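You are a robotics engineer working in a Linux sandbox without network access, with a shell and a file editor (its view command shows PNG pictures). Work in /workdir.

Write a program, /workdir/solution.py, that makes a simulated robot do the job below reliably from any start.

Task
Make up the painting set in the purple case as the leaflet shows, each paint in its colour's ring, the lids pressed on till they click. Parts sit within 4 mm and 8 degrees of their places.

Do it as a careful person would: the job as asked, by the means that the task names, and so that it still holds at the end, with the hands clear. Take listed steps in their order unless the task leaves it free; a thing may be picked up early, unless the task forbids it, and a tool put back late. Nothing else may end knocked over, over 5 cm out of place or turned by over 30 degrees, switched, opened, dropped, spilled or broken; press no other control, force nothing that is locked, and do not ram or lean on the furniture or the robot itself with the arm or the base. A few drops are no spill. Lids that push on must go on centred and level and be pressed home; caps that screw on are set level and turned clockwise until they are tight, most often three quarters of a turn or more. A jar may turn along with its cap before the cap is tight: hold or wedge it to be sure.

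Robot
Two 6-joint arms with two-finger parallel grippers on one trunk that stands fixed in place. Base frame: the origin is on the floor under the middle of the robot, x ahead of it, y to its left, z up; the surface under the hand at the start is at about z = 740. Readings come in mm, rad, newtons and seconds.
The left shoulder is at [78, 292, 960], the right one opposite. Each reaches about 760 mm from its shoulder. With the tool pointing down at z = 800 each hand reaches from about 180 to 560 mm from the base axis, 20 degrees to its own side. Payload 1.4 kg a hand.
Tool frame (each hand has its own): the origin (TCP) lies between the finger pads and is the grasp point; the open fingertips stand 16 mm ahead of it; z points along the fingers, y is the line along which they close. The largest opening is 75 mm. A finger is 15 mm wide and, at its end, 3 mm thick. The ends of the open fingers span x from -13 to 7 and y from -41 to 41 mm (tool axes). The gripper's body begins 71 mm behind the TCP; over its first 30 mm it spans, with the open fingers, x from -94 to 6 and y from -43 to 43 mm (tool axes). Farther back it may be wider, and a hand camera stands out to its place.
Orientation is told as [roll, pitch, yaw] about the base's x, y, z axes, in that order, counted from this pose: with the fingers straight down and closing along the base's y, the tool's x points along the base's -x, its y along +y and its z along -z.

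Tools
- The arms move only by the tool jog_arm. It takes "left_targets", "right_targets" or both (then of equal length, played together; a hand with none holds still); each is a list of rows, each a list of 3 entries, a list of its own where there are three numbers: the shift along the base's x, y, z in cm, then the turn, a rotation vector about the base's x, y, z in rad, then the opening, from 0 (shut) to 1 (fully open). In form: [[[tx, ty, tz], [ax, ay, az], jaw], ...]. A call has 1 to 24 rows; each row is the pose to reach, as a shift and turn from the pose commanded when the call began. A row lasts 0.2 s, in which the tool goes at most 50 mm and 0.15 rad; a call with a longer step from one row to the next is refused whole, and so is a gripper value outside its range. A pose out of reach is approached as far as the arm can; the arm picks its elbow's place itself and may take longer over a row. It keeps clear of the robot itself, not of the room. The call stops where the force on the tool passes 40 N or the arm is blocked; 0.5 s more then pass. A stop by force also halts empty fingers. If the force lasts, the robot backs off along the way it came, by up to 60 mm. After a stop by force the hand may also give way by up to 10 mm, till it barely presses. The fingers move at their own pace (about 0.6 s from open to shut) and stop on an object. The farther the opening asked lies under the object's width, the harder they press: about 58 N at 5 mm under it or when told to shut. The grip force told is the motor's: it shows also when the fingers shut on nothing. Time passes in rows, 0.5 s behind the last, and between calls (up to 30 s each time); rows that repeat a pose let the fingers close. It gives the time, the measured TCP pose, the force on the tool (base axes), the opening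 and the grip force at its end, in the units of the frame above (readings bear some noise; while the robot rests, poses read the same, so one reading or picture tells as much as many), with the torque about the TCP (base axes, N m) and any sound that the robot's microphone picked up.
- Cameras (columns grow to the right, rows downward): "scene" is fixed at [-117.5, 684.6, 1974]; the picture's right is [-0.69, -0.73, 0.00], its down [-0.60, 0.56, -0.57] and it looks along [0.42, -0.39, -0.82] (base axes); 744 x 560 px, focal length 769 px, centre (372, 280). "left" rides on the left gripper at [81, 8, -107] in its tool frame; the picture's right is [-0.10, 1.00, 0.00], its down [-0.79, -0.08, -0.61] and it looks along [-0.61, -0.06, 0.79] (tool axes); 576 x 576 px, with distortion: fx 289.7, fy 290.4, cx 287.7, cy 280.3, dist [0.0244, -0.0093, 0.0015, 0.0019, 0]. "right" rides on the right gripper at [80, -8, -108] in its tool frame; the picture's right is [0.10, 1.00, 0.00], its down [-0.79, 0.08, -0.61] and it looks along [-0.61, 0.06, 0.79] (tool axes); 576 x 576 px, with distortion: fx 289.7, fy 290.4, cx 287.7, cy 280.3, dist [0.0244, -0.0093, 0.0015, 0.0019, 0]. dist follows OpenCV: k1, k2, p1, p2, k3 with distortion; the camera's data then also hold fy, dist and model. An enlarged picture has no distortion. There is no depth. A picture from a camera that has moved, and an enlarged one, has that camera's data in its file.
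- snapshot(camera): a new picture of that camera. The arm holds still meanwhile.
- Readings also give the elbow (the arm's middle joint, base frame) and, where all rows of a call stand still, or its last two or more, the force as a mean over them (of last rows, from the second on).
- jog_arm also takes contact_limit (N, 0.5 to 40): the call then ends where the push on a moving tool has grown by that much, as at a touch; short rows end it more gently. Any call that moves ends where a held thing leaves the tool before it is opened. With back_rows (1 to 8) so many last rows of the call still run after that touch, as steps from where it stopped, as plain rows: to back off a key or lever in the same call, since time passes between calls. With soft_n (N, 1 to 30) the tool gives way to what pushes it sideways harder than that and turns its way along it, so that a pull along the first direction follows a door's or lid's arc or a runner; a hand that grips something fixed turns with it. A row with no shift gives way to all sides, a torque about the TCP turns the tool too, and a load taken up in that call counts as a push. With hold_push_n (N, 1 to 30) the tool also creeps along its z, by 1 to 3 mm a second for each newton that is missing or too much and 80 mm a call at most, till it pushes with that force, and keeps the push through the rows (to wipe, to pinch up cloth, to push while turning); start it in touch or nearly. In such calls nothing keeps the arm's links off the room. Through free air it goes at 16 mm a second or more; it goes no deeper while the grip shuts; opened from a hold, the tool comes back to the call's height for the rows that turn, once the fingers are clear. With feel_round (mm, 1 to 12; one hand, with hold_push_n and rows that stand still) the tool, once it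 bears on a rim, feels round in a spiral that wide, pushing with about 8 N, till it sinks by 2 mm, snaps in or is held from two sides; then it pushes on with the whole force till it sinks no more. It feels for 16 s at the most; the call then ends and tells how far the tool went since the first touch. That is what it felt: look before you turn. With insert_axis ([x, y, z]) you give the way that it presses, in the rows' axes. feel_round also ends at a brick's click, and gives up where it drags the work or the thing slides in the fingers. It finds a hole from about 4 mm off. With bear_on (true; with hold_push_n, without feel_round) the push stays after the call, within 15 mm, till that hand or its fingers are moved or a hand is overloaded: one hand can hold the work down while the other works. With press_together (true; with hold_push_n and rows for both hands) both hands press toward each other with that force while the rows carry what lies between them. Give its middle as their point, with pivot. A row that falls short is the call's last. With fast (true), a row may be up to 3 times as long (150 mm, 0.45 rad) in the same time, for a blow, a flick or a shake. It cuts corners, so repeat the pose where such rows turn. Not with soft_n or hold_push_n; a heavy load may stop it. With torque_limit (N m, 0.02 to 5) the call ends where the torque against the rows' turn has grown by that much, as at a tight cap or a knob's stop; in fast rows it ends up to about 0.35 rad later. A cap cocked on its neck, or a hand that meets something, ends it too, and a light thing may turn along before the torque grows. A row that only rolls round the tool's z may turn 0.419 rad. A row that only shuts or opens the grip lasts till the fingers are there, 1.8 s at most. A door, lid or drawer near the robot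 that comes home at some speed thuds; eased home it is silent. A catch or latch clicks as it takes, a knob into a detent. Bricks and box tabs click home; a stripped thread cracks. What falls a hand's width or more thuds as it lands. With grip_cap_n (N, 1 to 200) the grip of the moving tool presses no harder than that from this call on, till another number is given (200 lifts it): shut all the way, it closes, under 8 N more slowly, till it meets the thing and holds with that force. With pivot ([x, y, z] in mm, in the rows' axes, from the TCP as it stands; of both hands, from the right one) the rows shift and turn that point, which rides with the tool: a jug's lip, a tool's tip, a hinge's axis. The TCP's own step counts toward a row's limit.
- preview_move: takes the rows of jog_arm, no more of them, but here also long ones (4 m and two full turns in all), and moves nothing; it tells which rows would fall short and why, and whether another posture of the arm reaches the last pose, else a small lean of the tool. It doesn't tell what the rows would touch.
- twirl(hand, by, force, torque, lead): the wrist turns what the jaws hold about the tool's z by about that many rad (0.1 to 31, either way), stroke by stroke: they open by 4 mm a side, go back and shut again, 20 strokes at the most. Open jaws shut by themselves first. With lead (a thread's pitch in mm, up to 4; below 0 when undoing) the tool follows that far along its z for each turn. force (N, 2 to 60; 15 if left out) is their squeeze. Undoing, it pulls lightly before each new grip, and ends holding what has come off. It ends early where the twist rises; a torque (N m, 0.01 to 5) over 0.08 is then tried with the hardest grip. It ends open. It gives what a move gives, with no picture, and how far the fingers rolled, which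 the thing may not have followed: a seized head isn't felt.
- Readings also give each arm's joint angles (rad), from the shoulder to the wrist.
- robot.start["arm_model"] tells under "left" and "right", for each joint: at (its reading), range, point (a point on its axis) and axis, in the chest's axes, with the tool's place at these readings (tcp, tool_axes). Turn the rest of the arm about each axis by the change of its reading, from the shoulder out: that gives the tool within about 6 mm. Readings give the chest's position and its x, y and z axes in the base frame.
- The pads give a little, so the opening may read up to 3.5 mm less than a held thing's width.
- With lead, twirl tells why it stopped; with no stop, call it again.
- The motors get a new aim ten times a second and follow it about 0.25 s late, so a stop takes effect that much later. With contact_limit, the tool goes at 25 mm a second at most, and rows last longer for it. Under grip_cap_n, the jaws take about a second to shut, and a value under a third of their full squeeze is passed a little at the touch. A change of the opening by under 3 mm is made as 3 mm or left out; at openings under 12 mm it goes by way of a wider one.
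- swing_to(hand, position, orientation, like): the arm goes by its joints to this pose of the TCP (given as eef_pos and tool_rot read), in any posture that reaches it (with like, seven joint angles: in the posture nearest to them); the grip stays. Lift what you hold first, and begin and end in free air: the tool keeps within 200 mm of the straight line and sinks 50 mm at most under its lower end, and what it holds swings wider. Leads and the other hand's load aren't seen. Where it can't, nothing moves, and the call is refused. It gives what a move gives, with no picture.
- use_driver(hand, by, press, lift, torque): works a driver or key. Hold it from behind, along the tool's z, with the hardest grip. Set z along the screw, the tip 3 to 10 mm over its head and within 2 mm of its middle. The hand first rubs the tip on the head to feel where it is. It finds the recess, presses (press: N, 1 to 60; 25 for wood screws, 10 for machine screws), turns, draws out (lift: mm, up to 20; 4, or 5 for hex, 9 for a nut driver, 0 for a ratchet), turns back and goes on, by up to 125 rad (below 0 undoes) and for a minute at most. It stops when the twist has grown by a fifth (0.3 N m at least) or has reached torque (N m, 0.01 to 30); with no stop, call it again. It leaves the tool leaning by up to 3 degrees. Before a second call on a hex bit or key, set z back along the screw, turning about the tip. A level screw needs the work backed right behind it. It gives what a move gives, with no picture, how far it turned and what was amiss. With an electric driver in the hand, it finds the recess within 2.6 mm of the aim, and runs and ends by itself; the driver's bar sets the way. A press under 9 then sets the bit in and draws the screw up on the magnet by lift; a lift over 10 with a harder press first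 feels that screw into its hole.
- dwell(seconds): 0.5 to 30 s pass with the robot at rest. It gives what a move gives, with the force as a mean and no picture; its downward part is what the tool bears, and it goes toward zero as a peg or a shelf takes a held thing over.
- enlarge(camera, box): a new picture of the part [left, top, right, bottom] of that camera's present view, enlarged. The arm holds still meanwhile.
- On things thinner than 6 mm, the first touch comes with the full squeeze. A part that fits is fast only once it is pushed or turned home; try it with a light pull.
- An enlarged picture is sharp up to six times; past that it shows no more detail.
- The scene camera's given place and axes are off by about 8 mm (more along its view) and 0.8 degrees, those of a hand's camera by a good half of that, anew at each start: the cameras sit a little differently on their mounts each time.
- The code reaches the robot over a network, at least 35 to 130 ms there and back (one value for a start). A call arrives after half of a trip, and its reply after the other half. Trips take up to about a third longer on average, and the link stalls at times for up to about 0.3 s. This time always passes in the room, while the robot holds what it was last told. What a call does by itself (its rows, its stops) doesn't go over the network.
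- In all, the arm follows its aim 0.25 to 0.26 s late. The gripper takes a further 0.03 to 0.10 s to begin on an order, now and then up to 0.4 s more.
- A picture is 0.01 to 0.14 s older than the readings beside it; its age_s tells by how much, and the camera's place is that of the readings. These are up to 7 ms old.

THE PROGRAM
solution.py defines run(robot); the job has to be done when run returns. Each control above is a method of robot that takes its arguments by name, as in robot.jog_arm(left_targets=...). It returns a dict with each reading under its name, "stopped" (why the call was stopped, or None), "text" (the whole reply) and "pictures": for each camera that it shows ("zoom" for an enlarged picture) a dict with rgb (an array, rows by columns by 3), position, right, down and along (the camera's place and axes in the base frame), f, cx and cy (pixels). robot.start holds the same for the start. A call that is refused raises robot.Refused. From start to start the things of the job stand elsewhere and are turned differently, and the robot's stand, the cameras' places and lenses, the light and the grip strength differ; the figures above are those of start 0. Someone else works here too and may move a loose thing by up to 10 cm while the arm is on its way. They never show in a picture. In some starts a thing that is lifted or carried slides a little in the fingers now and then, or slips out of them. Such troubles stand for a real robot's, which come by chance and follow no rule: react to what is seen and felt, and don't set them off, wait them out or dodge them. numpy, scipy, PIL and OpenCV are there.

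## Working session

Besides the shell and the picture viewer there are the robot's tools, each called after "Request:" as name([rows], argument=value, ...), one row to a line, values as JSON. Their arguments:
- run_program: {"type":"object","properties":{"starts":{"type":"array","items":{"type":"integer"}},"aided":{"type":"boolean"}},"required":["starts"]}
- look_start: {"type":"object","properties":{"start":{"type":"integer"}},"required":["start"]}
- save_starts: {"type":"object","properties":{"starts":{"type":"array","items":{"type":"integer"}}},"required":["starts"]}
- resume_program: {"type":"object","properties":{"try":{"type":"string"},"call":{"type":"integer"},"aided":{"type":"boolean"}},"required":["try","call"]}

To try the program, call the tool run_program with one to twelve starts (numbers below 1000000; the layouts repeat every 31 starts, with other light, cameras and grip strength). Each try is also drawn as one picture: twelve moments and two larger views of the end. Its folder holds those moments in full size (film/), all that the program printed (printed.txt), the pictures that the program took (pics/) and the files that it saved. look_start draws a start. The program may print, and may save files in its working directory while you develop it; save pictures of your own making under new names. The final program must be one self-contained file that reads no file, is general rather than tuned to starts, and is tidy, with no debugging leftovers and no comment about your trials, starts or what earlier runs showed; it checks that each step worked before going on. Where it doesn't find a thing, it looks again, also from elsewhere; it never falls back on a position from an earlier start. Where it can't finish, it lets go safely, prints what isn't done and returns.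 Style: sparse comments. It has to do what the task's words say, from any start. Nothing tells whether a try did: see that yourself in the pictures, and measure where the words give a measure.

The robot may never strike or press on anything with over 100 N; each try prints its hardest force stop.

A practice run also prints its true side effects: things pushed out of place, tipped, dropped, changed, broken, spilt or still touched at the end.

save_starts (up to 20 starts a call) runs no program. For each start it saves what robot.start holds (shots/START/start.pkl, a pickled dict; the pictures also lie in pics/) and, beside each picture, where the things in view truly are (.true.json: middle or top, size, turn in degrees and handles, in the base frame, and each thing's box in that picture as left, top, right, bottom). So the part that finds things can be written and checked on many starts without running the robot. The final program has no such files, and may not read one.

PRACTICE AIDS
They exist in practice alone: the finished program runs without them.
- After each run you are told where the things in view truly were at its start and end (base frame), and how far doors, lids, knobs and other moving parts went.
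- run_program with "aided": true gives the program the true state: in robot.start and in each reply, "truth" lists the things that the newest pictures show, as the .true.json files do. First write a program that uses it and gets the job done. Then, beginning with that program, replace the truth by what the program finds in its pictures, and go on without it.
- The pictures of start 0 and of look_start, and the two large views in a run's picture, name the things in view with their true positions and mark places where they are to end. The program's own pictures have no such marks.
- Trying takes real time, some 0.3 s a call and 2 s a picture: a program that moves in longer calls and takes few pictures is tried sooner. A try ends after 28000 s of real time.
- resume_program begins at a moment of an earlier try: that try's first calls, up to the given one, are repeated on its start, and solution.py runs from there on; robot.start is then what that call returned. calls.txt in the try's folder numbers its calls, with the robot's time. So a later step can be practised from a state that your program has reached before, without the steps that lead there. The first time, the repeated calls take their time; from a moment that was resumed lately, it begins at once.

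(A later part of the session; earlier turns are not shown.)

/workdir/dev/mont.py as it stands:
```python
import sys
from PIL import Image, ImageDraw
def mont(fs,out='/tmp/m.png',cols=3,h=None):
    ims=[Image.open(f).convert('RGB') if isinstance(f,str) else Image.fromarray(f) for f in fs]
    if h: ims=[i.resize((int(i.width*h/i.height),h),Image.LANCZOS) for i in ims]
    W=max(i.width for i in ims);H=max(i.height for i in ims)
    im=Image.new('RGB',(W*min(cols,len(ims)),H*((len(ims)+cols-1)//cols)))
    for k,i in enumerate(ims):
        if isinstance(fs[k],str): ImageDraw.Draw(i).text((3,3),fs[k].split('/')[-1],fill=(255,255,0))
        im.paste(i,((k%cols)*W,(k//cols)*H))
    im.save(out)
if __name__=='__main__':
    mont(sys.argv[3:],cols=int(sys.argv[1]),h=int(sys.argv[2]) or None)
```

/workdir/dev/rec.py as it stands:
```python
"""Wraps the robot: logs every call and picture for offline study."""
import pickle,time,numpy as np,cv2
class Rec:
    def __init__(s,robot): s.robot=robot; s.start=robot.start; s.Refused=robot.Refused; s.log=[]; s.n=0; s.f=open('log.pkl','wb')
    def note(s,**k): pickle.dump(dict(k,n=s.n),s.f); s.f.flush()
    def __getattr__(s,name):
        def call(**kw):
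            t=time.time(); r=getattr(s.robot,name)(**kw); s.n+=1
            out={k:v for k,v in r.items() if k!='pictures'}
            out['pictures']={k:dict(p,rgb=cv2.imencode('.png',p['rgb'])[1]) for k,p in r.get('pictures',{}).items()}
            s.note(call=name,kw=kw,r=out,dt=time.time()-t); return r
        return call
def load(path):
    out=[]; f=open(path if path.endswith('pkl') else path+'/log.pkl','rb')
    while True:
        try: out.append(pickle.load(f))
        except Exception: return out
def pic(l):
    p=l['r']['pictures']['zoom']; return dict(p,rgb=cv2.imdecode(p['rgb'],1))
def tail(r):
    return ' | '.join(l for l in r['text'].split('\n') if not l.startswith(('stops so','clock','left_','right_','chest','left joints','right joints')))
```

```bash
cd /workdir && cat src/70_job.py
```

```text
STEPS = (list(FIGURES), ["brush"], list(PAINTS), ["lid"])
GRIP = 25.0
HOVER, POISE = 45.0, 12.0
# How a part is edged in: its tip in degrees, mm short of the wall, and the pushes to the wall and down in N.
EDGING = {"brush": (3.0, 2.5, 0.8, 0.5), "lid": (11.0, -2.5, -0.6, 1.2), "other": (9.0, 2.5, 1.0, 0.7)}
# Row by row: mm below the mouth, and the shares of these four.
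STROKE = np.array([[0.5, 1, 1, 0, 0], [0.5, 1, 1, 0, 0.6], [0.5, 1, 1, 0, 1], [0.7, 1, 0.6, 0.3, 1], [1, 1, 0.2, 0.7, 1],
                   [1, 1, 0, 1, 1], [1, 1, 0, 1, 1], [1.5, 0.8, 0, 1, 1], [2, 0.55, 0, 1, 1], [3, 0.3, 0, 0.8, 1],
                   [5, 0.1, 0, 0.5, 1], [8, 0, 0, 0.2, 0.8], [9, 0, 0, 0, 0.6]])
# Try by try: mm by which to aim beyond the place, as distance is what the camera judges worst.
BEYOND = (0, -1.5, 0, 1.5, -3, 3)


def ready(hand):
    return pose((320, 300 * SIDE[hand], 930), attitude(0, 10 * DEG))


def mouth(model):
    """How far above its end a part meets its place."""
    return 9.5 if model.name == "lid" else FOAM - FLOOR


def tipped(T, u, shift, degrees):
    """T shifted along the level direction u, with its edge on that side tipped down."""
    return nudged(T, np.r_[shift * u, degrees * DEG * np.cross(UP, u)])


def succeeds(label, action, *arguments):
    try:
        action(*arguments)
    except Setback as setback:
        print(f"{label}: {setback}")
        note("SETBACK", label, str(setback)[:30])  # dev
        return False
    return True


class Job:
    """One arm works at a time; `held` is the pose in its tool frame of what it holds."""

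    def __init__(self, robot):
        self.rig = Rig(robot)
        self.cal = self.rig.cal
        self.world = World(self.cal)
        self.sight = Sight(self.rig, self.world)
        self.planner = Planner(self.world)
        self.hand, self.held, self.first_case = None, None, None

    # Getting about

    def use(self, hand):
        """Brings this arm out over the table, or none, and the other out of its way."""
        if self.hand not in (None, hand):
            self.travel(ready(self.hand))
            self.rig.go(self.hand, PARKED)
            self.hand = None
        if hand != self.hand:
            self.hand = hand
            self.rig.go(hand, self.cal.joints(hand, ready(hand))[0])

    def stations(self, T, part=None, jaw=0.0):
        """The way up, across and down to a tool pose, no higher than needed."""
        hand, here = self.hand, self.rig.tool(self.hand)
        P = self.planner.points(hand, np.eye(4), max(self.rig.opening(hand), jaw))
        if part:
            P = np.r_[P, apply(self.held, body_points(part.model))]
        H = cv2.dilate(self.world.heights(part), disc(6))
        for detour, z in itertools.product((False, True), np.arange(TABLE + 20, TABLE + 200, 7.0)):
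            tops = [raised(S, max(z - S[2, 3], 0)) for S in (here, T)]
            if detour:
                tops.insert(1, sweep(hand, *tops, 3)[1])
                tops[1][0, 3] = 380
            way = np.concatenate([sweep(hand, A, B, 40) for A, B in zip(tops, tops[1:])])
            if self.world.clearance(H, apply(self.cal.tool(hand, self.rig.joints(hand, way)), P)).min() > 14:
                break
        return tops[int(tops[0][2, 3] < here[2, 3] + 1):] + [T] * int(tops[-1][2, 3] > T[2, 3] + 1)

    def travel(self, T, rest=0):
        self.rig.move(self.hand, *self.stations(T, jaw=75), jaw=75, rest=rest)

    def rise(self, height, jaw=None):
        rig, hand = self.rig, self.hand
        rig.play(hand, np.r_[[rig.sent(hand)] * 2, rig.route(hand, [raised(rig.tool(hand), height)], 15)], jaw)

    # Looking

    def close_up(self, model, T, margin=1.5):
        return self.rig.look_at(self.hand, apply(T, body_points(model) * [margin, margin, 1]))

    def vantage(self, hand, xy, distance, heading, tilt):
        """A tool pose within reach from which a spot shows clear of the fingers, or None."""
        target, mount = np.r_[xy, TABLE], self.cal.mount(hand)
        d, H = target - root(hand), self.world.heights()
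        for f, lean, more in itertools.product((1, 0.7, 0.4), (0, 12, -12, 24, -24, -36), (0, 40)):
            R = attitude(np.arctan2(d[1], d[0]) + heading * f * DEG, (tilt + lean) * DEG)
            T = pose(target - R @ apply(mount, (distance + more) * unit(np.array([0, -0.42, 1]))), R)
            q, spare = self.cal.joints(hand, T)
            free = T[2, 3] > TABLE + 110 and self.world.clearance(H, self.planner.points(hand, T, 75.0)) > 40
            free &= norm((T[:3, 3] - root(hand))[:2]) > 200 and (T @ mount)[0, 3] > 140
            if free and spare > 12 and (abs(q - (LOW + HIGH) / 2) < (HIGH - LOW) / 2 - 0.03).all():
                return T
        return None

    def overlook(self, xy, heading=0):
        """A picture of a spot from a hand above it, or None."""
        for hand in sorted(SIDE, key=lambda h: norm(root(h)[:2] - xy) - 200 * (h == self.hand)):
            T = self.vantage(hand, xy, 300, heading, 15)
            if T is not None:
                self.use(hand)
                self.travel(T, rest=4)
                return self.rig.look(hand)
        return None

    def spot_case(self, view):
        """Looks for the case anywhere in a view."""
        T = view and find_case(view, self.cal.camera(view))
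        if T is None:
            return False
        self.cal.x[40:], self.first_case = (T[0, 3], T[1, 3], yaw_of(T)), T
        self.cal.loosen_case(40)
        closer = self.rig.look_at(view.name, self.sight.case_corners())
        return self.sight.case(closer, self.sight.bodies(), rough=True) is not None

    def locate_case(self):
        self.use(None)
        if not (self.spot_case(self.rig.look("scene")) or
                any(self.spot_case(self.overlook(np.array([420.0, y]))) for y in (0, 200, -200))):
            raise Setback("the case was not found")

    def calibrate(self, hand):
        self.use(hand)
        fingers = 0
        for heading, tilt, distance in ((0, 20, 360), (70, 10, 300), (35, 45, 330), (-35, 45, 330), (-70, 10, 300)):
            T = self.vantage(hand, self.cal.case()[:2, 3], distance, heading, tilt)
            if T is not None:
                self.rig.move(hand, T, rest=4)
                view = self.rig.look(hand)
                if self.sight.case(view, rough=True) is None:
                    self.spot_case(view)
                fingers += fingers < 2 and self.sight.fingers(view)

    def survey(self):
        """Looks over the table with the scene camera, tile by tile."""
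        self.use(None)
        world, size = self.world, np.array([240.0, 440.0])
        lows = [np.array([x, y]) for x in 130 + size[0] * np.arange(3) for y in -610 + size[1] * np.arange(3)]
        views = [self.rig.look_at("scene", rectangle(-55, size[0] + 55, -55, size[1] + 55) + [*low, TABLE]) for low in lows]
        world.seen[:] = False
        for view in views + [self.rig.look("scene")] * (world.leaflet is None):
            world.chart(view, self.cal.camera(view))
        if world.leaflet is None:
            world.find_leaflet()
        for view, low in zip(views, lows):
            self.sight.scan(view, low - 70, low + size + 70)

    def look_for(self, part, xy, heading=0):
        view = self.overlook(xy, heading)
        if view:
            self.world.chart(view, self.cal.camera(view))
            self.sight.scan(view, xy - 230, xy + 230)
            if part.pose is None:
                self.sight.seek(view, part, xy)
        return part.pose is not None

    def search(self, part):
        """Looks where the part was last, then from afar, then on the case and all over the table."""
        if part.near is not None:
            if self.look_for(part, part.near) or self.look_for(part, part.near, 45):
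                return
            self.survey()
        spots = list(itertools.product((210.0, 380.0, 550.0, 700.0), (450.0, 150.0, -150.0, -420.0)))
        while spots and part.pose is None:
            spots.sort(key=lambda xy: self.world.unseen(xy) / 10 - (0 if part.near is None else norm(xy - part.near)))
            self.look_for(part, np.array(spots.pop()))
        if part.pose is None and not self.look_for(part, self.cal.case()[:2, 3]):
            part.setbacks += 2
            raise Setback("it was not found")

    def in_place(self, parts):
        """Those of the parts that show in their places, from one side or another."""
        seen = []
        for heading in (0, 50, -50):
            view = len(seen) < len(parts) and self.overlook(self.cal.case()[:2, 3], heading)
            if view and (self.sight.case(view, self.sight.bodies()) is not None or self.spot_case(view)):
                seen += [p for p in parts if p not in seen and self.sight.seated(view, p.model, p.place)]
        return seen

    # Taking

    def plan(self, part, before=None):
        move = self.planner.plan(part, self.world.places(part.model.name), self.hand, before)
        if move is None:
            raise Setback("there is no way to take it")
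        note("PLAN", part.model.name, part.xy, move.hand, np.arccos(-move.grasp[2, 2]) / DEG, move.place, move.cost)  # dev
        return move

    def approach(self, part):
        """Brings the open hand over the part and sights it there till it is seen at rest; gives the move to make."""
        move = self.plan(part)
        for _ in range(5):
            self.use(move.hand)
            first, hover, jaw = part.xy, raised(part.pose @ move.grasp, HOVER), max(move.opening, 50)
            self.rig.arrive(move.hand, *self.stations(hover, jaw=jaw), jaw=jaw)
            for margin in (3.0, 2.0, 2.0):
                last, T = part.pose, self.sight.lying(self.close_up(part.model, part.pose, margin), part)
                if T is None:
                    raise Setback("it is not where it was")
                self.world.put(part, T)
                if margin < 3 and norm(between(last, part.pose)[:2]) < 2.5:
                    break
            else:
                continue
            move = self.plan(part, move if norm(part.xy - first) < 20 else None)
            off = between(hover, raised(part.pose @ move.grasp, HOVER))
            if move.hand == self.hand and norm(off[:3]) < 12 and norm(off[3:]) < 6 * DEG:
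                return move
        raise Setback("it does not lie still")

    def descend(self, part, move):
        """Comes down from the hover, and does so again while the hand is seen to be off its mark."""
        rig, hand, top, rows = self.rig, self.hand, HOVER, np.zeros((0, 6))
        for _ in range(3):
            T = part.pose @ move.grasp
            rig.play(hand, np.r_[rows, rig.descent(hand, T, top)], move.opening)
            seen = self.sight.in_jaws(self.close_up(part.model, part.pose), part)
            part.pose, tool = part.pose if seen is None else level(seen), rig.tool(hand)
            off = between(tool, part.pose @ move.grasp)
            across = off[:3] @ tool[:3, 1]
            note("around", off[:3], across, off[3:] / DEG, "miss", between(tool, T)[:3], rig.miss[:3])  # dev
            amiss = norm((off[:3] - across * tool[:3, 1]) * [1, 1, 1.3])
            if amiss < 2.6 and abs(across) < 4 and norm(off[3:]) < 7 * DEG:
                break
            rig.miss[:3] += 0.8 * between(tool, T)[:3].clip(-6, 6)
            top, rows = 30, rig.route(hand, [raised(tool, 30)], 15)

    def pick(self, part, move):
        rig, hand = self.rig, self.hand
        rig.grip(hand, GRIP)
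        note("gripped", rig.opening(hand), move.width, rig.state[hand + "_gripper_force"])  # dev
        if not -5 < rig.opening(hand) - move.width < 4:
            raise Setback("the fingers missed it")
        self.held = inv(rig.tool(hand)) @ part.pose
        self.held[1, 3] = inv(move.grasp)[1, 3]
        self.sight_hold(part)

    def sight_hold(self, part):
        """Takes note of how the part sits in the fingers; gives the picture, or None where it does not show."""
        view = self.close_up(part.model, self.rig.tool(self.hand) @ self.held)
        held = self.sight.in_hand(view, part, self.held)
        if held is None:
            return None
        self.held = held
        return view

    def drag(self, part, move):
        """Draws the part along in short strokes, for as long as it is seen to follow."""
        rig, hand = self.rig, self.hand
        T, first = raised(part.pose @ move.grasp, -move.GAP), part.pose
        for stroke in range(3):
            way = move.STROKE * (stroke + np.array([[0, 0, 0, 0, 0.15, 0.5, 0.85, 1, 1]]).T)
            bear = move.FORCE * (0.4 * (way > 0) * move.pull - UP)
            bear[:2] *= 1 if stroke else np.array([[0], [0.5]])
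            q = rig.joints(hand, pose(rig.miss[:3] + way * move.pull) @ T)
            rig.play(hand, rig.led(q + rig.push(hand, q, (0, 0, 16), bear)))
            part.pose = led = pose((rig.tool(hand) - T)[:3, 3] * [1, 1, 0]) @ first
            seen = self.sight.in_jaws(self.close_up(part.model, part.pose, 2), part)
            note("DRAG", part.model.name, "tool", (rig.tool(hand) - T)[:3, 3], "part", None if seen is None else between(first, seen) * [1, 1, 1, 57, 57, 57])  # dev
            if seen is not None:
                part.pose = flat(*seen[:2, 3], yaw_of(seen), first[2, 3])
            if seen is None or norm(between(led, seen)[:2]) > 7:
                break
        self.rise(40)
        if between(first, part.pose)[:3] @ move.pull < 5:
            raise Setback("it does not follow the fingertips")

    # Placing

    def carry(self, part, T):
        self.rig.arrive(self.hand, *self.stations(T @ inv(self.held), part), step=35)

    def release(self):
        self.held = None
        self.rise(40, self.rig.opening(self.hand) + RELEASE)

    def set_down(self, part, goal):
        rig, hand = self.rig, self.hand
        self.carry(part, raised(goal, 20))
        if self.sight_hold(part) is None and rig.opening(hand) < 5:
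            raise Setback("it has left the fingers")
        rig.play(hand, rig.descent(hand, raised(goal, -3) @ inv(self.held), 23))
        part.pose = flat(*(rig.tool(hand) @ self.held)[:2, 3], yaw_of(goal), goal[2, 3])
        self.release()

    def low_side(self, part, move, tip, attempt):
        """The level direction, square to the grip, in which the part's leading edge is to lie, and its tip."""
        top, maps = raised(self.cal.case() @ move.goal, mouth(part.model)), self.planner.maps(part)
        ahead = unit(np.cross((top @ inv(self.held))[:3, 1], UP))
        drift = self.cal.case()[:3, 3] - self.first_case[:3, 3]
        bias = drift @ ahead / 10 + 2 * (part.model.name == "brush") * (ahead @ top[:3, 1])
        for tip in (tip, tip / 2, 0):
            T = np.array([raised(tipped(top, ahead, 0, tip * s), 2) for s in (1, -1)]) @ inv(self.held)
            costs = self.planner.strain(self.hand, T, move.width, maps, -1) + [bias, -bias]
            note("sides", costs)  # dev
            if np.isfinite(costs).any():
                return ahead * (1, -1)[costs.argsort()[attempt // 2 % 2 if costs.max() < 20 else 0]], tip
        raise Setback("its place is out of reach with this hold")

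    def poise(self, part, move, offset):
        """Holds the part over its place, at `offset` of the mouth; gives the mouth's pose as it shows from there."""
        rig, hand, model = self.rig, self.hand, part.model
        top, from_above = raised(move.goal, mouth(model)), False
        for left in (2, 1, 0):
            self.carry(part, offset(self.cal.case() @ top))
            view = self.sight_hold(part)
            if view is None:
                raise Setback("it does not show in the fingers")
            now = rig.tool(hand) @ self.held
            self.cal.loosen_case(0 if from_above else 1)
            case = self.sight.case(rig.look(hand), self.sight.bodies(part) + [(model, now)])
            if case is None and left and not from_above:
                from_above = True
                self.sight_from_above(part)
                continue
            case = self.cal.case() if case is None else case
            off = between(now, offset(case @ top))
            if norm(off[:3]) < 7 and norm(off[3:]) < 6 * DEG:
                break
        note("poise", off[:3], off[3:] / DEG, "miss", rig.miss[:3])  # dev
        end = self.sight.under_lid(view, case @ move.goal, now) if model.name == "lid" else case @ move.goal
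        return raised(end, mouth(model))

    def sight_from_above(self, part):
        """Rises and finds the case anew, where it does not show from low over it."""
        rig, hand = self.rig, self.hand
        rig.arrive(hand, raised(rig.tool(hand), 60))
        self.cal.loosen_case(3)
        if self.sight.case(rig.look(hand), self.sight.bodies(part) + [(part.model, rig.tool(hand) @ self.held)]) is None:
            if not any(self.spot_case(rig.look(name)) for name in ("scene", hand)):
                raise Setback("the case is not where it was")

    def edge_in(self, part, move, attempt, aside):
        """One try: dips the leading edge, slides it to the wall and levels the part as it sinks.

        Aims `aside` mm along the grip. Gives where the part has got to from the mouth of its place."""
        rig, hand, model = self.rig, self.hand, part.model
        tip, short, across, down = EDGING.get(model.name, EDGING["other"])
        u, tip = self.low_side(part, move, tip, attempt)
        top = self.poise(part, move, lambda T: raised(tipped(T, u, -short, tip), POISE))
        grip = rig.tool(hand)[:3, 1]
        goal = pose(aside * grip + BEYOND[attempt] * np.cross(grip, UP)) @ top
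        # A nearly straight arm cannot level the part all the way.
        least = np.clip((10 - self.cal.joints(hand, goal @ inv(self.held))[1]) / 3.5, 0, 3)
        T = np.array([raised(tipped(goal, u, -short * s, max(tip * t, least)), -depth) for depth, t, s, _, _ in STROKE])
        T = T @ inv(self.held)
        q = rig.joints(hand, pose(rig.miss[:3]) @ T)
        q = q + rig.push(hand, q, self.held[:3, 3], across * STROKE[:, 3:4] * u - down * STROKE[:, 4:] * UP)
        succeeds(model.name, rig.play, hand, np.r_[rig.descent(hand, T[0], POISE + STROKE[0, 0]), rig.led(q)])
        end = between(top, rig.tool(hand) @ self.held)
        note("EDGE", model.name, "u", u[:2], "end", end[:3], end[3:] / DEG)  # dev
        return end[:3]

    def press(self, force):
        """Bears straight down on the held lid."""
        rig, hand = self.rig, self.hand
        bear = rig.push(hand, rig.q(hand), self.held[:3, 3], -force * UP)
        rows = rig.sent(hand) + np.array([0, 0, 0.3, 0.6, 0.85, 1, 1, 0.6, 0.25, 0])[:, None] * bear
        note("PRESS", force)  # dev
        rig.play(hand, rows, 0, grip_cap_n=200)

    def insert(self, part, move):
        rig, lid, clicks = self.rig, part.model.name == "lid", self.rig.clicks
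        aside = 0.0
        for attempt in range(len(BEYOND)):
            end = self.edge_in(part, move, attempt, aside)
            sunk, aside = end[2] < -3.2, np.clip(aside - 0.6 * end @ rig.tool(self.hand)[:3, 1], -3, 3)
            for force in (22, 28, 34) if lid and sunk else ():
                if rig.clicks == clicks:
                    succeeds("lid", self.press, force)
            if rig.clicks > clicks if lid else sunk:
                break
        else:
            raise Setback("it does not go home")
        part.pose, part.place = self.cal.case() @ move.goal, move.place
        self.release()
        view = rig.look(self.hand)
        self.cal.loosen_case(2)
        self.sight.case(view, self.sight.bodies())
        if not (self.sight.seated(view, part.model, part.place) or lid or self.in_place([part])):
            part.lose()
            raise Setback("it does not show in its place")

    # The job

    def transfer(self, part):
        """Takes the part to its place, or a stage nearer to it."""
        move = self.approach(part)
        part.tried.append((part.pose @ move.grasp)[:3, :3])
        self.descend(part, move)
        if isinstance(move, Drag):
            self.drag(part, move)
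        elif move.place:
            self.pick(part, move)
            self.insert(part, move)
        else:
            self.pick(part, move)
            self.set_down(part, move.goal)
        part.tried.pop()

    def recover(self, part=None):
        """Lifts the hand clear and puts back what it still holds; the part is then to be looked for."""
        rig, hand = self.rig, self.hand
        if hand:
            self.rise(40, rig.opening(hand) + RELEASE if self.held is None else 0)
        if self.held is not None and rig.opening(hand) < 5:
            part.pose, self.held = level(rig.tool(hand) @ self.held), None
        if self.held is not None:
            self.set_down(part, self.planner.refuge(hand, part, self.held))
            self.locate_case()
        if part and not part.place:
            part.lose()

    def urgency(self, part):
        """Missing parts come first, then far ones, while the case is low, then those beside the arm in use."""
        if part.pose is None:
            return -(part.setbacks // 3), np.inf
        return -(part.setbacks // 3), part.range * 10 if part.range > 640 else SIDE[self.hand or "left"] * part.xy[1]

    def work(self, part):
        if not succeeds(part.model.name, self.search if part.pose is None else self.transfer, part):
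            part.setbacks += 1
            any(succeeds(part.model.name, self.recover, part) for _ in range(3))
            self.held = None

    def step(self, names):
        for _ in range(60):
            todo = [p for p in self.world.kit if p.model.name in names and not p.place and p.setbacks < 6]
            todo = [p for p in todo if self.world.places(p.model.name)]
            if todo:
                self.work(max(todo, key=self.urgency))

    def prepare(self):
        self.recover()
        for hand in SIDE:
            self.rig.go(hand, PARKED)
        self.hand = None
        self.locate_case()
        for hand in SIDE:
            self.calibrate(hand)
        self.survey()
        for part in self.world.kit:
            if part.pose is None:
                self.work(part)

    def review(self):
        """Looks the set over; what does not show in its place is to be done again."""
        lidded = [p.place for p in self.world.parts if p.model.name == "lid"]
        parts = [p for p in self.world.parts if p.place and not (p.model.name in PAINTS and p.place in lidded)]
        amiss = set(parts) - set(self.in_place(parts))
        for part in amiss:
            if part.model.name != "lid":
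                part.lose()
        if amiss:
            raise Setback("not seen in place: " + ", ".join(p.model.name for p in amiss))

    def run(self):
        if any(succeeds("start", self.prepare) for _ in range(3)):
            for _ in range(2):
                for names in STEPS:
                    self.step(names)
                if succeeds("review", self.review):
                    break
        any(succeeds("end", self.use, None) for _ in range(3))
        undone = [p.model.name for p in self.world.kit if not p.place]
        print("Not done: " + ", ".join(undone) if undone else "The set is made up.")


def run(robot):
    Job(robot).run()
```

```bash
cd /workdir && cat dev/nn.sh dev/pp.py dev/ff.py dev/tr.py dev/rp.py dev/cl.py dev/head.py dev/tail.py; python3 dev/st2.py 026 | tail -30
```

```text
#!/bin/bash
# nn.sh RUN a b : notes between two calls
awk -F'[][]' -v a=$2 -v b=$3 '$2>=a && $2<=b' /workdir/runs/$1/notes.txt | cut -c1-${4:-200}
"""pp.py RUN cols height n n n : montage of the pictures of these calls"""
import sys; sys.path.insert(0,'/workdir/dev')
from rec import *; from mont import mont
import glob
d=sorted(glob.glob('/workdir/runs/'+sys.argv[1]+'*'))[0]; L={l['n']:l for l in load(d) if 'call' in l}
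ims=[]
for n in map(int,sys.argv[4:]):
    while 'zoom' not in L[n]['r']['pictures']: n-=1
    im=pic(L[n])['rgb'].copy(); cv2.putText(im,str(n),(5,25),0,.9,(255,255,0),2); ims.append(im)
mont(ims,cols=int(sys.argv[2]),h=int(sys.argv[3]) or None)
"""ff.py RUN cols a b: montage of the fit pictures between two calls"""
import sys,glob; sys.path.insert(0,'/workdir/dev')
from mont import mont; import cv2
d=sorted(glob.glob('/workdir/runs/'+sys.argv[1]+'*'))[0]
a=list(map(int,sys.argv[3:])); ims=[cv2.imread(f)[...,::-1] for f in sorted(glob.glob(d+'/fit_*.jpg')) if any(x<=int(f[-8:-4])<=y for x,y in zip(a[::2],a[1::2]))]
mont(ims,cols=int(sys.argv[2]),h=None)
"""tr.py RUN: changes in the true state along an aided run"""
import sys; sys.path.insert(0,'/workdir/dev')
from rec import *; import glob
d=glob.glob('/workdir/runs/'+sys.argv[1]+'*')[0]; seen={}
for l in load(d):
    for t in l.get('r',{}).get('truth') or []:
        k=t['name']; v=tuple(t['centre'])+(t['yaw'],)
        if len(sys.argv)>2 and not any(a in k for a in sys.argv[2:]): continue
        if v not in seen.setdefault(k,[]):
            if seen[k]: print(l['n'],k,v,{a:b for a,b in t.items() if a not in('name','centre','yaw','box','size')})
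            seen[k].append(v)
"""Replay helpers."""
import sys,glob,pickle; sys.path.insert(0,'/workdir/dev')
from core import *; import core; from rec import *; from mont import mont; from common import *
np.set_printoptions(suppress=True,precision=1,linewidth=190)
def rd(r,h): return pose(r[h+'_eef_pos'],Rotation.from_euler('xyz',r[h+'_tool_rot']).as_matrix()@DOWN)
def qq(r,h): return np.delete(r[h+'_joint angles'],2)
class Run:
    def __init__(s,name):
        s.d=sorted(glob.glob('/workdir/runs/'+name+'*'))[0]; s.all=load(s.d); s.L={l['n']:l for l in s.all if 'call' in l}
        last={}
        for n in sorted(s.L):
            r=s.L[n]['r']; last.update({k:v for k,v in r.items() if k.startswith(('left','right'))}); r.update(last)
        s.fits=[l for l in s.all if l.get('tag')=='fit']
        n=int(s.d.split('start')[-1]); import json
        j=lambda h:json.load(open(f'{s.d}/pics/000_{h}.json'))
        s.mounts={}
        for l in s.L.values():
            if l['call']=='enlarge' and l['kw']['camera'] in SIDE and l['kw']['camera'] not in s.mounts and l['kw']['box'][2]-l['kw']['box'][0]>570:
                h=l['kw']['camera']; s.mounts[h]=inv(rd(l['r'],h))@given_pose(l['r']['pictures']['zoom'])
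    def cal(s,n):
        c=Calibration(s.mounts); f=min(s.fits,key=lambda f:abs(f['n']-n)); c.x=f['x'].copy(); return c
    def view(s,n,cal=None):
        l=s.L[n]; h=l['kw']['camera']; v=View(pic(l),h)
        if h in SIDE: v.q,v.opening=qq(l['r'],h),l['r'][h+'_opening']; hide_gripper(v,(cal or s.cal(n)).mount(h),1.5)
        return v
def aims(R):
    """n -> (hand, list of commanded poses of the rows)"""
    A={}; out={}
    for n in sorted(R.L):
        l=R.L[n]; kw=l['kw']; r=l['r']
        if l['call']=='swing_to':
            h=kw['hand']; A[h]=pose(kw['position'],Rotation.from_euler('xyz',kw['orientation']).as_matrix()@DOWN); out[n]=(h,[A[h]])
        elif l['call']=='jog_arm':
            h='left' if 'left_targets' in kw else 'right'
            if h not in A: continue
            Ts=[nudged(A[h],np.r_[np.array(a)*10,b]) for a,b,c in kw[h+'_targets']]; out[n]=(h,Ts)
            A[h]=rd(r,h) if r['stopped'] else Ts[-1]
    return out
"""cl.py RUN a b : the calls"""
import sys; sys.path.insert(0,'/workdir/dev')
from rp import *
R=Run(sys.argv[1])
for n in range(int(sys.argv[2]),int(sys.argv[3])+1):
    if n not in R.L: break
    l=R.L[n]; kw=dict(l['kw']); r=l['r']
    if l['call']=='enlarge': print(n,'enlarge',kw['camera']); continue
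    h=kw.get('hand') or ('left' if 'left_targets' in kw else 'right'); rows=kw.pop(h+'_targets',None)
    kw.pop('like',0); kw.pop('orientation',0); kw.pop('hand',0)
    if 'position' in kw: kw['position']=np.round(kw['position'],1).tolist()
    print(n,l['call'][:5],h[0],rows and f"{len(rows)}r {np.array(rows[-1][0])*10} jaw{rows[-1][2]*75:.0f}",kw or '','|',r[h+'_eef_pos'],r[h+'_force'],r[h+'_opening'],f"t{r['clock']}",tail(r)[:110])
import sys as _sys; _sys.path.insert(0,'/workdir/dev')
from rec import Rec as _Rec
import numpy as _np
_np.set_printoptions(suppress=True,precision=1,linewidth=190)
_R=[None]; _IMS=[]
def note(*a):
    r=_R[0]
    a=[f"[{r.n if r else 0}]"]+[f"{x:.2f}" if isinstance(x,(float,_np.floating)) else x for x in a]
    if r:
        with open('notes.txt','a') as f: print(*a,file=f)
    if not r or a[1] in ('SETBACK','clock'): print(*a,flush=True)
def show(v,cam,f,size=75,px=240):
    r=_R[0]
    c=v.project(cam,f.pose[:3,3]+[0,0,8]); s=v.f/((f.pose[:3,3]-cam[:3,3])@cam[:3,2])*size/px*(2 if f.model.name=='brush' else 1)
    g=np.arange(px)-px/2; im=sample(v.rgb,c+s*vec(*np.meshgrid(g,g)))
    eye=inv(f.pose)@cam
    for P,col in((f.points,(255,0,0)),(v.project(eye,f.model.edges(eye[:3,3])[0]),(0,0,255))):
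        for u in P: cv2.circle(im,tuple(((((u-c)/s+px/2)*16).clip(-9999,99999)).round().astype(int)),12,col,-1,cv2.LINE_AA,4)
    cv2.putText(im,f'{r.n if r else 0} {f.model.name} {f.share:.2f} {f.shown:.2f}',(3,12),0,.45,(255,255,0))
    if r: cv2.imwrite(f'fit_{r.n:04d}.jpg',im[...,::-1]); r.note(tag='fit',name=f.model.name,pose=f.pose,cam=cam,share=f.share,case=r.job.cal.case(),x=r.job.cal.x,held=r.job.held)
    else: _IMS.append(im)
def run(robot):
    robot=_R[0]=_Rec(robot); robot.job=Job(robot)
    try: robot.job.run()
    finally: note('clock',robot.job.rig.state['clock'])
brush 30 42 first 1 / 1 later 0 / 0 ok end mean [-2.6 -0.2 -9.4] sd [0. 0. 0.]
pot 0 12 first 19 / 19 later 0 / 0 ok end mean [-1.  -0.  -8.7] sd [0.9 0.7 0.8]
pot 12 30 first 26 / 26 later 0 / 0 ok end mean [-1.   0.4 -8.6] sd [1.2 0.9 0.6]
pot 30 42 first 13 / 13 later 0 / 0 ok end mean [-0.6  0.2 -8.3] sd [0.9 1.  0.7]
pot 42 47 first 2 / 2 later 0 / 0 ok end mean [-0.8  0.9 -8.7] sd [0.  0.5 0.2]
lid 0 12 first 25 / 25 later 0 / 0 ok end mean [-0.5 -0.1 -8.1] sd [0.8 0.8 0.4]
lid 12 30 first 17 / 23 later 6 / 13 ok end mean [-0.9  0.7 -8.2] sd [0.8 0.7 0.6]
lid 30 42 first 8 / 8 later 0 / 0 ok end mean [-0.5  0.9 -7.8] sd [0.5 0.7 0.6]
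lid 42 47 first 2 / 2 later 0 / 0 ok end mean [ 0.1  1.3 -7.9] sd [0.  0.6 0.6]
start14 248 lid 27.0 0 ux -1.0 end u,v,z [-3.5  1.1 -1.8] off [-2.1  3.2 -0.4] miss [-0.3  0.6  0. ]
start14 252 lid 27.0 1 ux -1.0 end u,v,z [ 1.2  0.6 -1.9] off [ 1.5 -0.   1. ] miss [0.8 0.  0.9]
start14 256 lid 27.0 2 ux -1.0 end u,v,z [-2.7 -0.7  0.4] off [1.4 0.3 3.8] miss [ 0.6 -0.1  2. ]
start15 108 frog 0.0 0 ux 1.0 end u,v,z [ 2.3 -0.9 -3. ] off [ 0.8 -1.2  0.5] miss [ 1.  -0.   1.1]
start15 112 frog 0.0 1 ux 1.0 end u,v,z [ 1.7 -1.  -3.2] off [ 1.6 -1.4  2.7] miss [ 0.8 -0.6  2.2]
start15 285 lid 19.0 0 ux -0.8 end u,v,z [ 0.1  1.7 -1.6] off [-0.3  1.1  2. ] miss [0.2 0.2 0.8]
start18 261 lid 19.0 0 ux -0.8 end u,v,z [ 0.7  1.6 -0.5] off [0.2 0.8 1.5] miss [ 0.5 -0.1  0.9]
start18 265 lid 19.0 1 ux -0.8 end u,v,z [ 2.5 -0.3 -0.9] off [ 2.1 -0.1  0.1] miss [ 0.9 -0.1 -0.3]
start18 269 lid 19.0 2 ux -0.8 end u,v,z [-0.9  0.1 -1.2] off [ 2.4 -0.2  0.2] miss [ 1.   0.2 -0.1]
start25 329 lid 19.0 0 ux 0.3 end u,v,z [ 0.4 -0.3 -0.6] off [-0.5  2.8  1.5] miss [0.5 0.2 0.7]
start27 316 lid 27.0 0 ux -0.9 end u,v,z [ 0.2  0.6 -2.3] off [ 1.   0.1 -1.5] miss [-0.2 -0.2 -0.1]
start27 320 lid 27.0 1 ux -0.9 end u,v,z [ 0.5  0.  -1.7] off [ 1.3 -0.1  0.4] miss [ 0.4 -0.2  0.9]
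start27 324 lid 27.0 2 ux -0.9 end u,v,z [-0.8  0.3 -1.8] off [ 0.5 -0.8 -0.8] miss [-0.1 -0.5  0.2]
start6 63 butterfly 40.0 0 ux 0.7 end u,v,z [ 1.  -0.7 -1.4] off [ 3.4 -0.1  3.1] miss [ 1.8 -0.4  2.3]
start6 67 butterfly 40.0 1 ux 0.7 end u,v,z [ 1.4 -0.6 -0.9] off [ 2.3 -1.   2.2] miss [ 0.8 -1.6  1.7]
start6 71 butterfly 40.0 2 ux -0.6 end u,v,z [-2.   0.5 -0.7] off [ 0.  -0.5  1.8] miss [ 0.4 -0.4  1.2]
start6 75 butterfly 40.0 3 ux -0.6 end u,v,z [-1.2  0.1 -0.5] off [2.2 1.9 1.5] miss [0.8 0.4 1. ]
start6 79 butterfly 40.0 4 ux 0.6 end u,v,z [ 0.8  0.5 -1.4] off [ 0.9 -0.8  2.2] miss [0.6 0.4 1. ]
start6 83 butterfly 40.0 5 ux 0.6 end u,v,z [ 2.5 -0.3 -1.5] off [ 2.  -1.6  2.4] miss [ 1.  -1.1  1.6]
start6 356 lid 19.0 0 ux -0.8 end u,v,z [-0.6  0.7 -0.9] off [-0.7  0.4  2.1] miss [-0.3  0.3  0.6]
start6 360 lid 19.0 1 ux -0.8 end u,v,z [ 2.7  1.  -1.1] off [-0.2 -0.5  2.4] miss [-0.1  0.3  1.3]
```

```bash
cd /workdir && ls runs/026_start11 | head -20; grep -n "brush" runs/026_start11/notes.txt | cut -c1-220 | head -80
```

```text
calls.txt
film
film.png
fit_0044.jpg
fit_0045.jpg
fit_0047.jpg
fit_0049.jpg
fit_0052.jpg
fit_0056.jpg
fit_0058.jpg
fit_0059.jpg
fit_0061.jpg
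fit_0063.jpg
fit_0065.jpg
fit_0069.jpg
fit_0072.jpg
fit_0073.jpg
fit_0075.jpg
fit_0077.jpg
fit_0080.jpg
12:[40] scan scene lost ['star', 'butterfly', 'daisy', 'frog', 'heart', 'paw', 'red', 'yellow', 'green', 'pink', 'lid', 'brush', 'brush']
13:[40] scan scene lost ['star', 'butterfly', 'daisy', 'frog', 'heart', 'paw', 'red', 'yellow', 'pink', 'lid', 'brush', 'brush']
115:[131] PLAN brush [328.4 336.2] left 0.00 slot 2 0.00
116:[133] lying brush [0.3 2.8 1.8] 753.77 0.85 0.94 1.00
117:[134] lying brush [0.  0.7 0.8] 754.61 0.86 0.93 1.00
118:[134] PLAN brush [328.8 339.8] left 0.00 slot 2 0.00
119:[136] confirm brush [ 0.2  0.5 -0.8] [0.2 0.  0.2] 0.75 0.62 1.00
127:[142] EDGE brush u [-0.3 -1. ] end [-0.1 -1.7 -4.7] [ 0.1  0.3 -0. ]
129:[144] seated brush [ 0.9 -0.4  3.2] [-6.1  1.7  0.6] 0.79 0.92
130:[144] PLAN brush [284.4 336. ] left 0.00 slot 1 1.67
131:[146] lying brush [0.2 3.8 2.6] 754.54 0.86 0.94 1.00
132:[147] lying brush [0.  0.2 0.3] 754.84 0.86 0.94 1.00
133:[147] PLAN brush [284.6 340. ] left 0.00 slot 1 1.67
134:[149] confirm brush [ 0.2  0.9 -0.9] [0.3 0.  0.3] 0.76 0.64 1.00
142:[155] EDGE brush u [-0.3 -1. ] end [-2.8 -3.1 -4.8] [ 0.1  0.6 -0.2]
144:[157] seated brush [ 0.2 -0.3  0.6] [-3.   0.8 -0.1] 0.68 0.87
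319:[309] seated brush [ 3.4 -3.5  0. ] [-4.5  1.2 -1.4] 0.79 0.94
320:[309] seated brush [ 0.9 -0.5 -0.2] [-1.8  0.5  0.4] 0.89 1.00
322:[311] seated brush [ 1.1 -2.4 -0.2] [-4.2  1.2 -0.8] 0.90 1.00
```

```bash
cd /workdir && bash dev/nn.sh 026_start11 131 160; bash dev/nn.sh 026_start11 305 315; python3 dev/tr.py 026_start11 brush; python3 dev/ff.py 026_start11 4 139 144 152 157 309 311
```

```text
[131] case left 253 0.75 0.55
[131] seated star [-0.4 -1.3  0.3] [ 0.   0.7 -0.8] 0.94 1.00
[131] PLAN brush [328.4 336.2] left 0.00 slot 2 0.00
[133] lying brush [0.3 2.8 1.8] 753.77 0.85 0.94 1.00
[134] lying brush [0.  0.7 0.8] 754.61 0.86 0.93 1.00
[134] PLAN brush [328.8 339.8] left 0.00 slot 2 0.00
[136] confirm brush [ 0.2  0.5 -0.8] [0.2 0.  0.2] 0.75 0.62 1.00
[136] around [-0.5  0.2 -0.1] -0.55 [-0.2 -0.2 -0.1] miss [-0.7 -0.3  0.8] [0.8 0.  0.3]
[137] gripped 9.00 10.00 33.40
[138] in hand [-0.1 -4.2 -2. ] [ 4.3  0.1 -0.4] 0.91 0.75 3
[138] sides [-0.1  0.1]
[140] in hand [-0.2 -0.1 -0.2] [-0.4  0.1  0. ] 0.97 0.85 2
[141] case left 124 0.89 0.85
[141] poise [ 0.2 -2.4  1.6] [ 0.4 -0.4 -0.2] miss [ 1.2 -0.5  0.8]
[142] EDGE brush u [-0.3 -1. ] end [-0.1 -1.7 -4.7] [ 0.1  0.3 -0. ]
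[144] case left 191 0.92 1.18
[144] seated brush [ 0.9 -0.4  3.2] [-6.1  1.7  0.6] 0.79 0.92
[144] PLAN brush [284.4 336. ] left 0.00 slot 1 1.67
[146] lying brush [0.2 3.8 2.6] 754.54 0.86 0.94 1.00
[147] lying brush [0.  0.2 0.3] 754.84 0.86 0.94 1.00
[147] PLAN brush [284.6 340. ] left 0.00 slot 1 1.67
[149] confirm brush [ 0.2  0.9 -0.9] [0.3 0.  0.3] 0.76 0.64 1.00
[149] around [ 0.7  0.9 -0.3] 0.71 [-0.2 -0.2  0.2] miss [0.5 0.  0.7] [0.8 0.4 0.3]
[150] gripped 9.00 10.00 36.40
[151] in hand [-0.  -4.7 -2.2] [ 4.3  0.  -0.6] 0.93 0.78 3
[151] sides [0.  0.2]
[153] in hand [0.  0.  0.1] [-0.1  0.   0. ] 0.96 0.87 1
[154] case left 69 0.91 1.09
[154] poise [ 1.2 -2.9  4.8] [-0.3 -0.7 -0.4] miss [ 1.3 -0.5  2.6]
[155] EDGE brush u [-0.3 -1. ] end [-2.8 -3.1 -4.8] [ 0.1  0.6 -0.2]
[157] case left 72 0.91 0.66
[157] seated brush [ 0.2 -0.3  0.6] [-3.   0.8 -0.1] 0.68 0.87
[157] PLAN green [285.4 -76. ] left 0.00 green 0.00
[160] lying green [-1.7 -0.2 -0.4] 739.62 0.88 0.87 1.00
[307] case right 96 0.96 0.81
[307] seated lid [0.2 0.3 0.6] [-0.1 -0.4 -0. ] 0.99 1.00
[309] case right 239 1.00 0.68
[309] seated star [ 0.3 -0.7  0.1] [-0.1  0.4 -0.2] 0.99 1.00
[309] seated butterfly [ 1.3 -0.5  0. ] [0.1 0.5 0.4] 0.95 1.00
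[309] seated daisy [ 0.2 -0.5 -0.2] [-0.  0. -0.] 0.99 1.00
[309] seated frog [0.2 1.6 0.1] [-0.1 -0.1  1.8] 0.92 1.00
[309] seated heart [-0.1 -0.9 -0.1] [-1.2  0.8 -0.4] 0.98 1.00
[309] seated paw [ 0.2 -0.9 -0.7] [0.4 0.  0.4] 0.99 1.00
[309] seated lid [0.1 0.6 0.8] [ 1.4  0.3 -0. ] 0.93 1.00
[309] seated lid [-0.5  0.2  1.1] [ 0.4 -1.3  0. ] 0.98 1.00
[309] seated lid [0.1 0.4 1.2] [ 0.9 -0.4 -0. ] 0.98 1.00
[309] seated lid [-0.3  0.1  1. ] [ 0.8 -1.  -0. ] 0.98 1.00
[309] seated lid [0.3 0.4 0.9] [ 0.3 -1.1  0. ] 0.98 1.00
[309] seated brush [ 3.4 -3.5  0. ] [-4.5  1.2 -1.4] 0.79 0.94
[309] seated brush [ 0.9 -0.5 -0.2] [-1.8  0.5  0.4] 0.89 1.00
[311] case right 233 0.99 1.12
[311] seated brush [ 1.1 -2.4 -0.2] [-4.2  1.2 -0.8] 0.90 1.00
[313] clock 622.70
1 chunky paint brush (329.0, 335.0, 757.0, -180.0) {'tilt': 90, 'foot_top_z': [752.0, 762.0]}
137 chunky paint brush (330.0, 335.0, 757.0, 0.0) {'tilt': 90, 'foot_top_z': [752.0, 762.0]}
139 chunky paint brush (347.0, 173.0, 772.0, -55.0) {'tilt': 89, 'foot_top_z': [766.0, 778.0]}
142 chunky paint brush (347.0, 166.0, 757.0, -86.0) {'tilt': 86, 'foot_top_z': [748.0, 765.0]}
150 chunky paint brush (284.0, 335.0, 757.0, 180.0) {'tilt': 90, 'foot_top_z': [752.0, 762.0]}
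152 chunky paint brush (593.0, 106.0, 770.0, -19.0) {'tilt': 89, 'foot_top_z': [762.0, 777.0]}
155 chunky paint brush (591.0, 95.0, 758.0, -27.0) {'tilt': 86, 'foot_top_z': [747.0, 769.0]}
155 chunky paint brush (347.0, 166.0, 757.0, -88.0) {'tilt': 87, 'foot_top_z': [748.0, 765.0]}
156 chunky paint brush (592.0, 94.0, 757.0, -107.0) {'tilt': 86, 'foot_top_z': [748.0, 766.0]}
170 chunky paint brush (347.0, 166.0, 757.0, -90.0) {'tilt': 87, 'foot_top_z': [748.0, 765.0]}
185 chunky paint brush (347.0, 166.0, 757.0, -92.0) {'tilt': 87, 'foot_top_z': [748.0, 765.0]}
202 chunky paint brush (591.0, 93.0, 757.0, -107.0) {'tilt': 86, 'foot_top_z': [748.0, 766.0]}
202 chunky paint brush (347.0, 168.0, 753.0, -16.0) {'tilt': 90, 'foot_top_z': [748.0, 758.0]}
```

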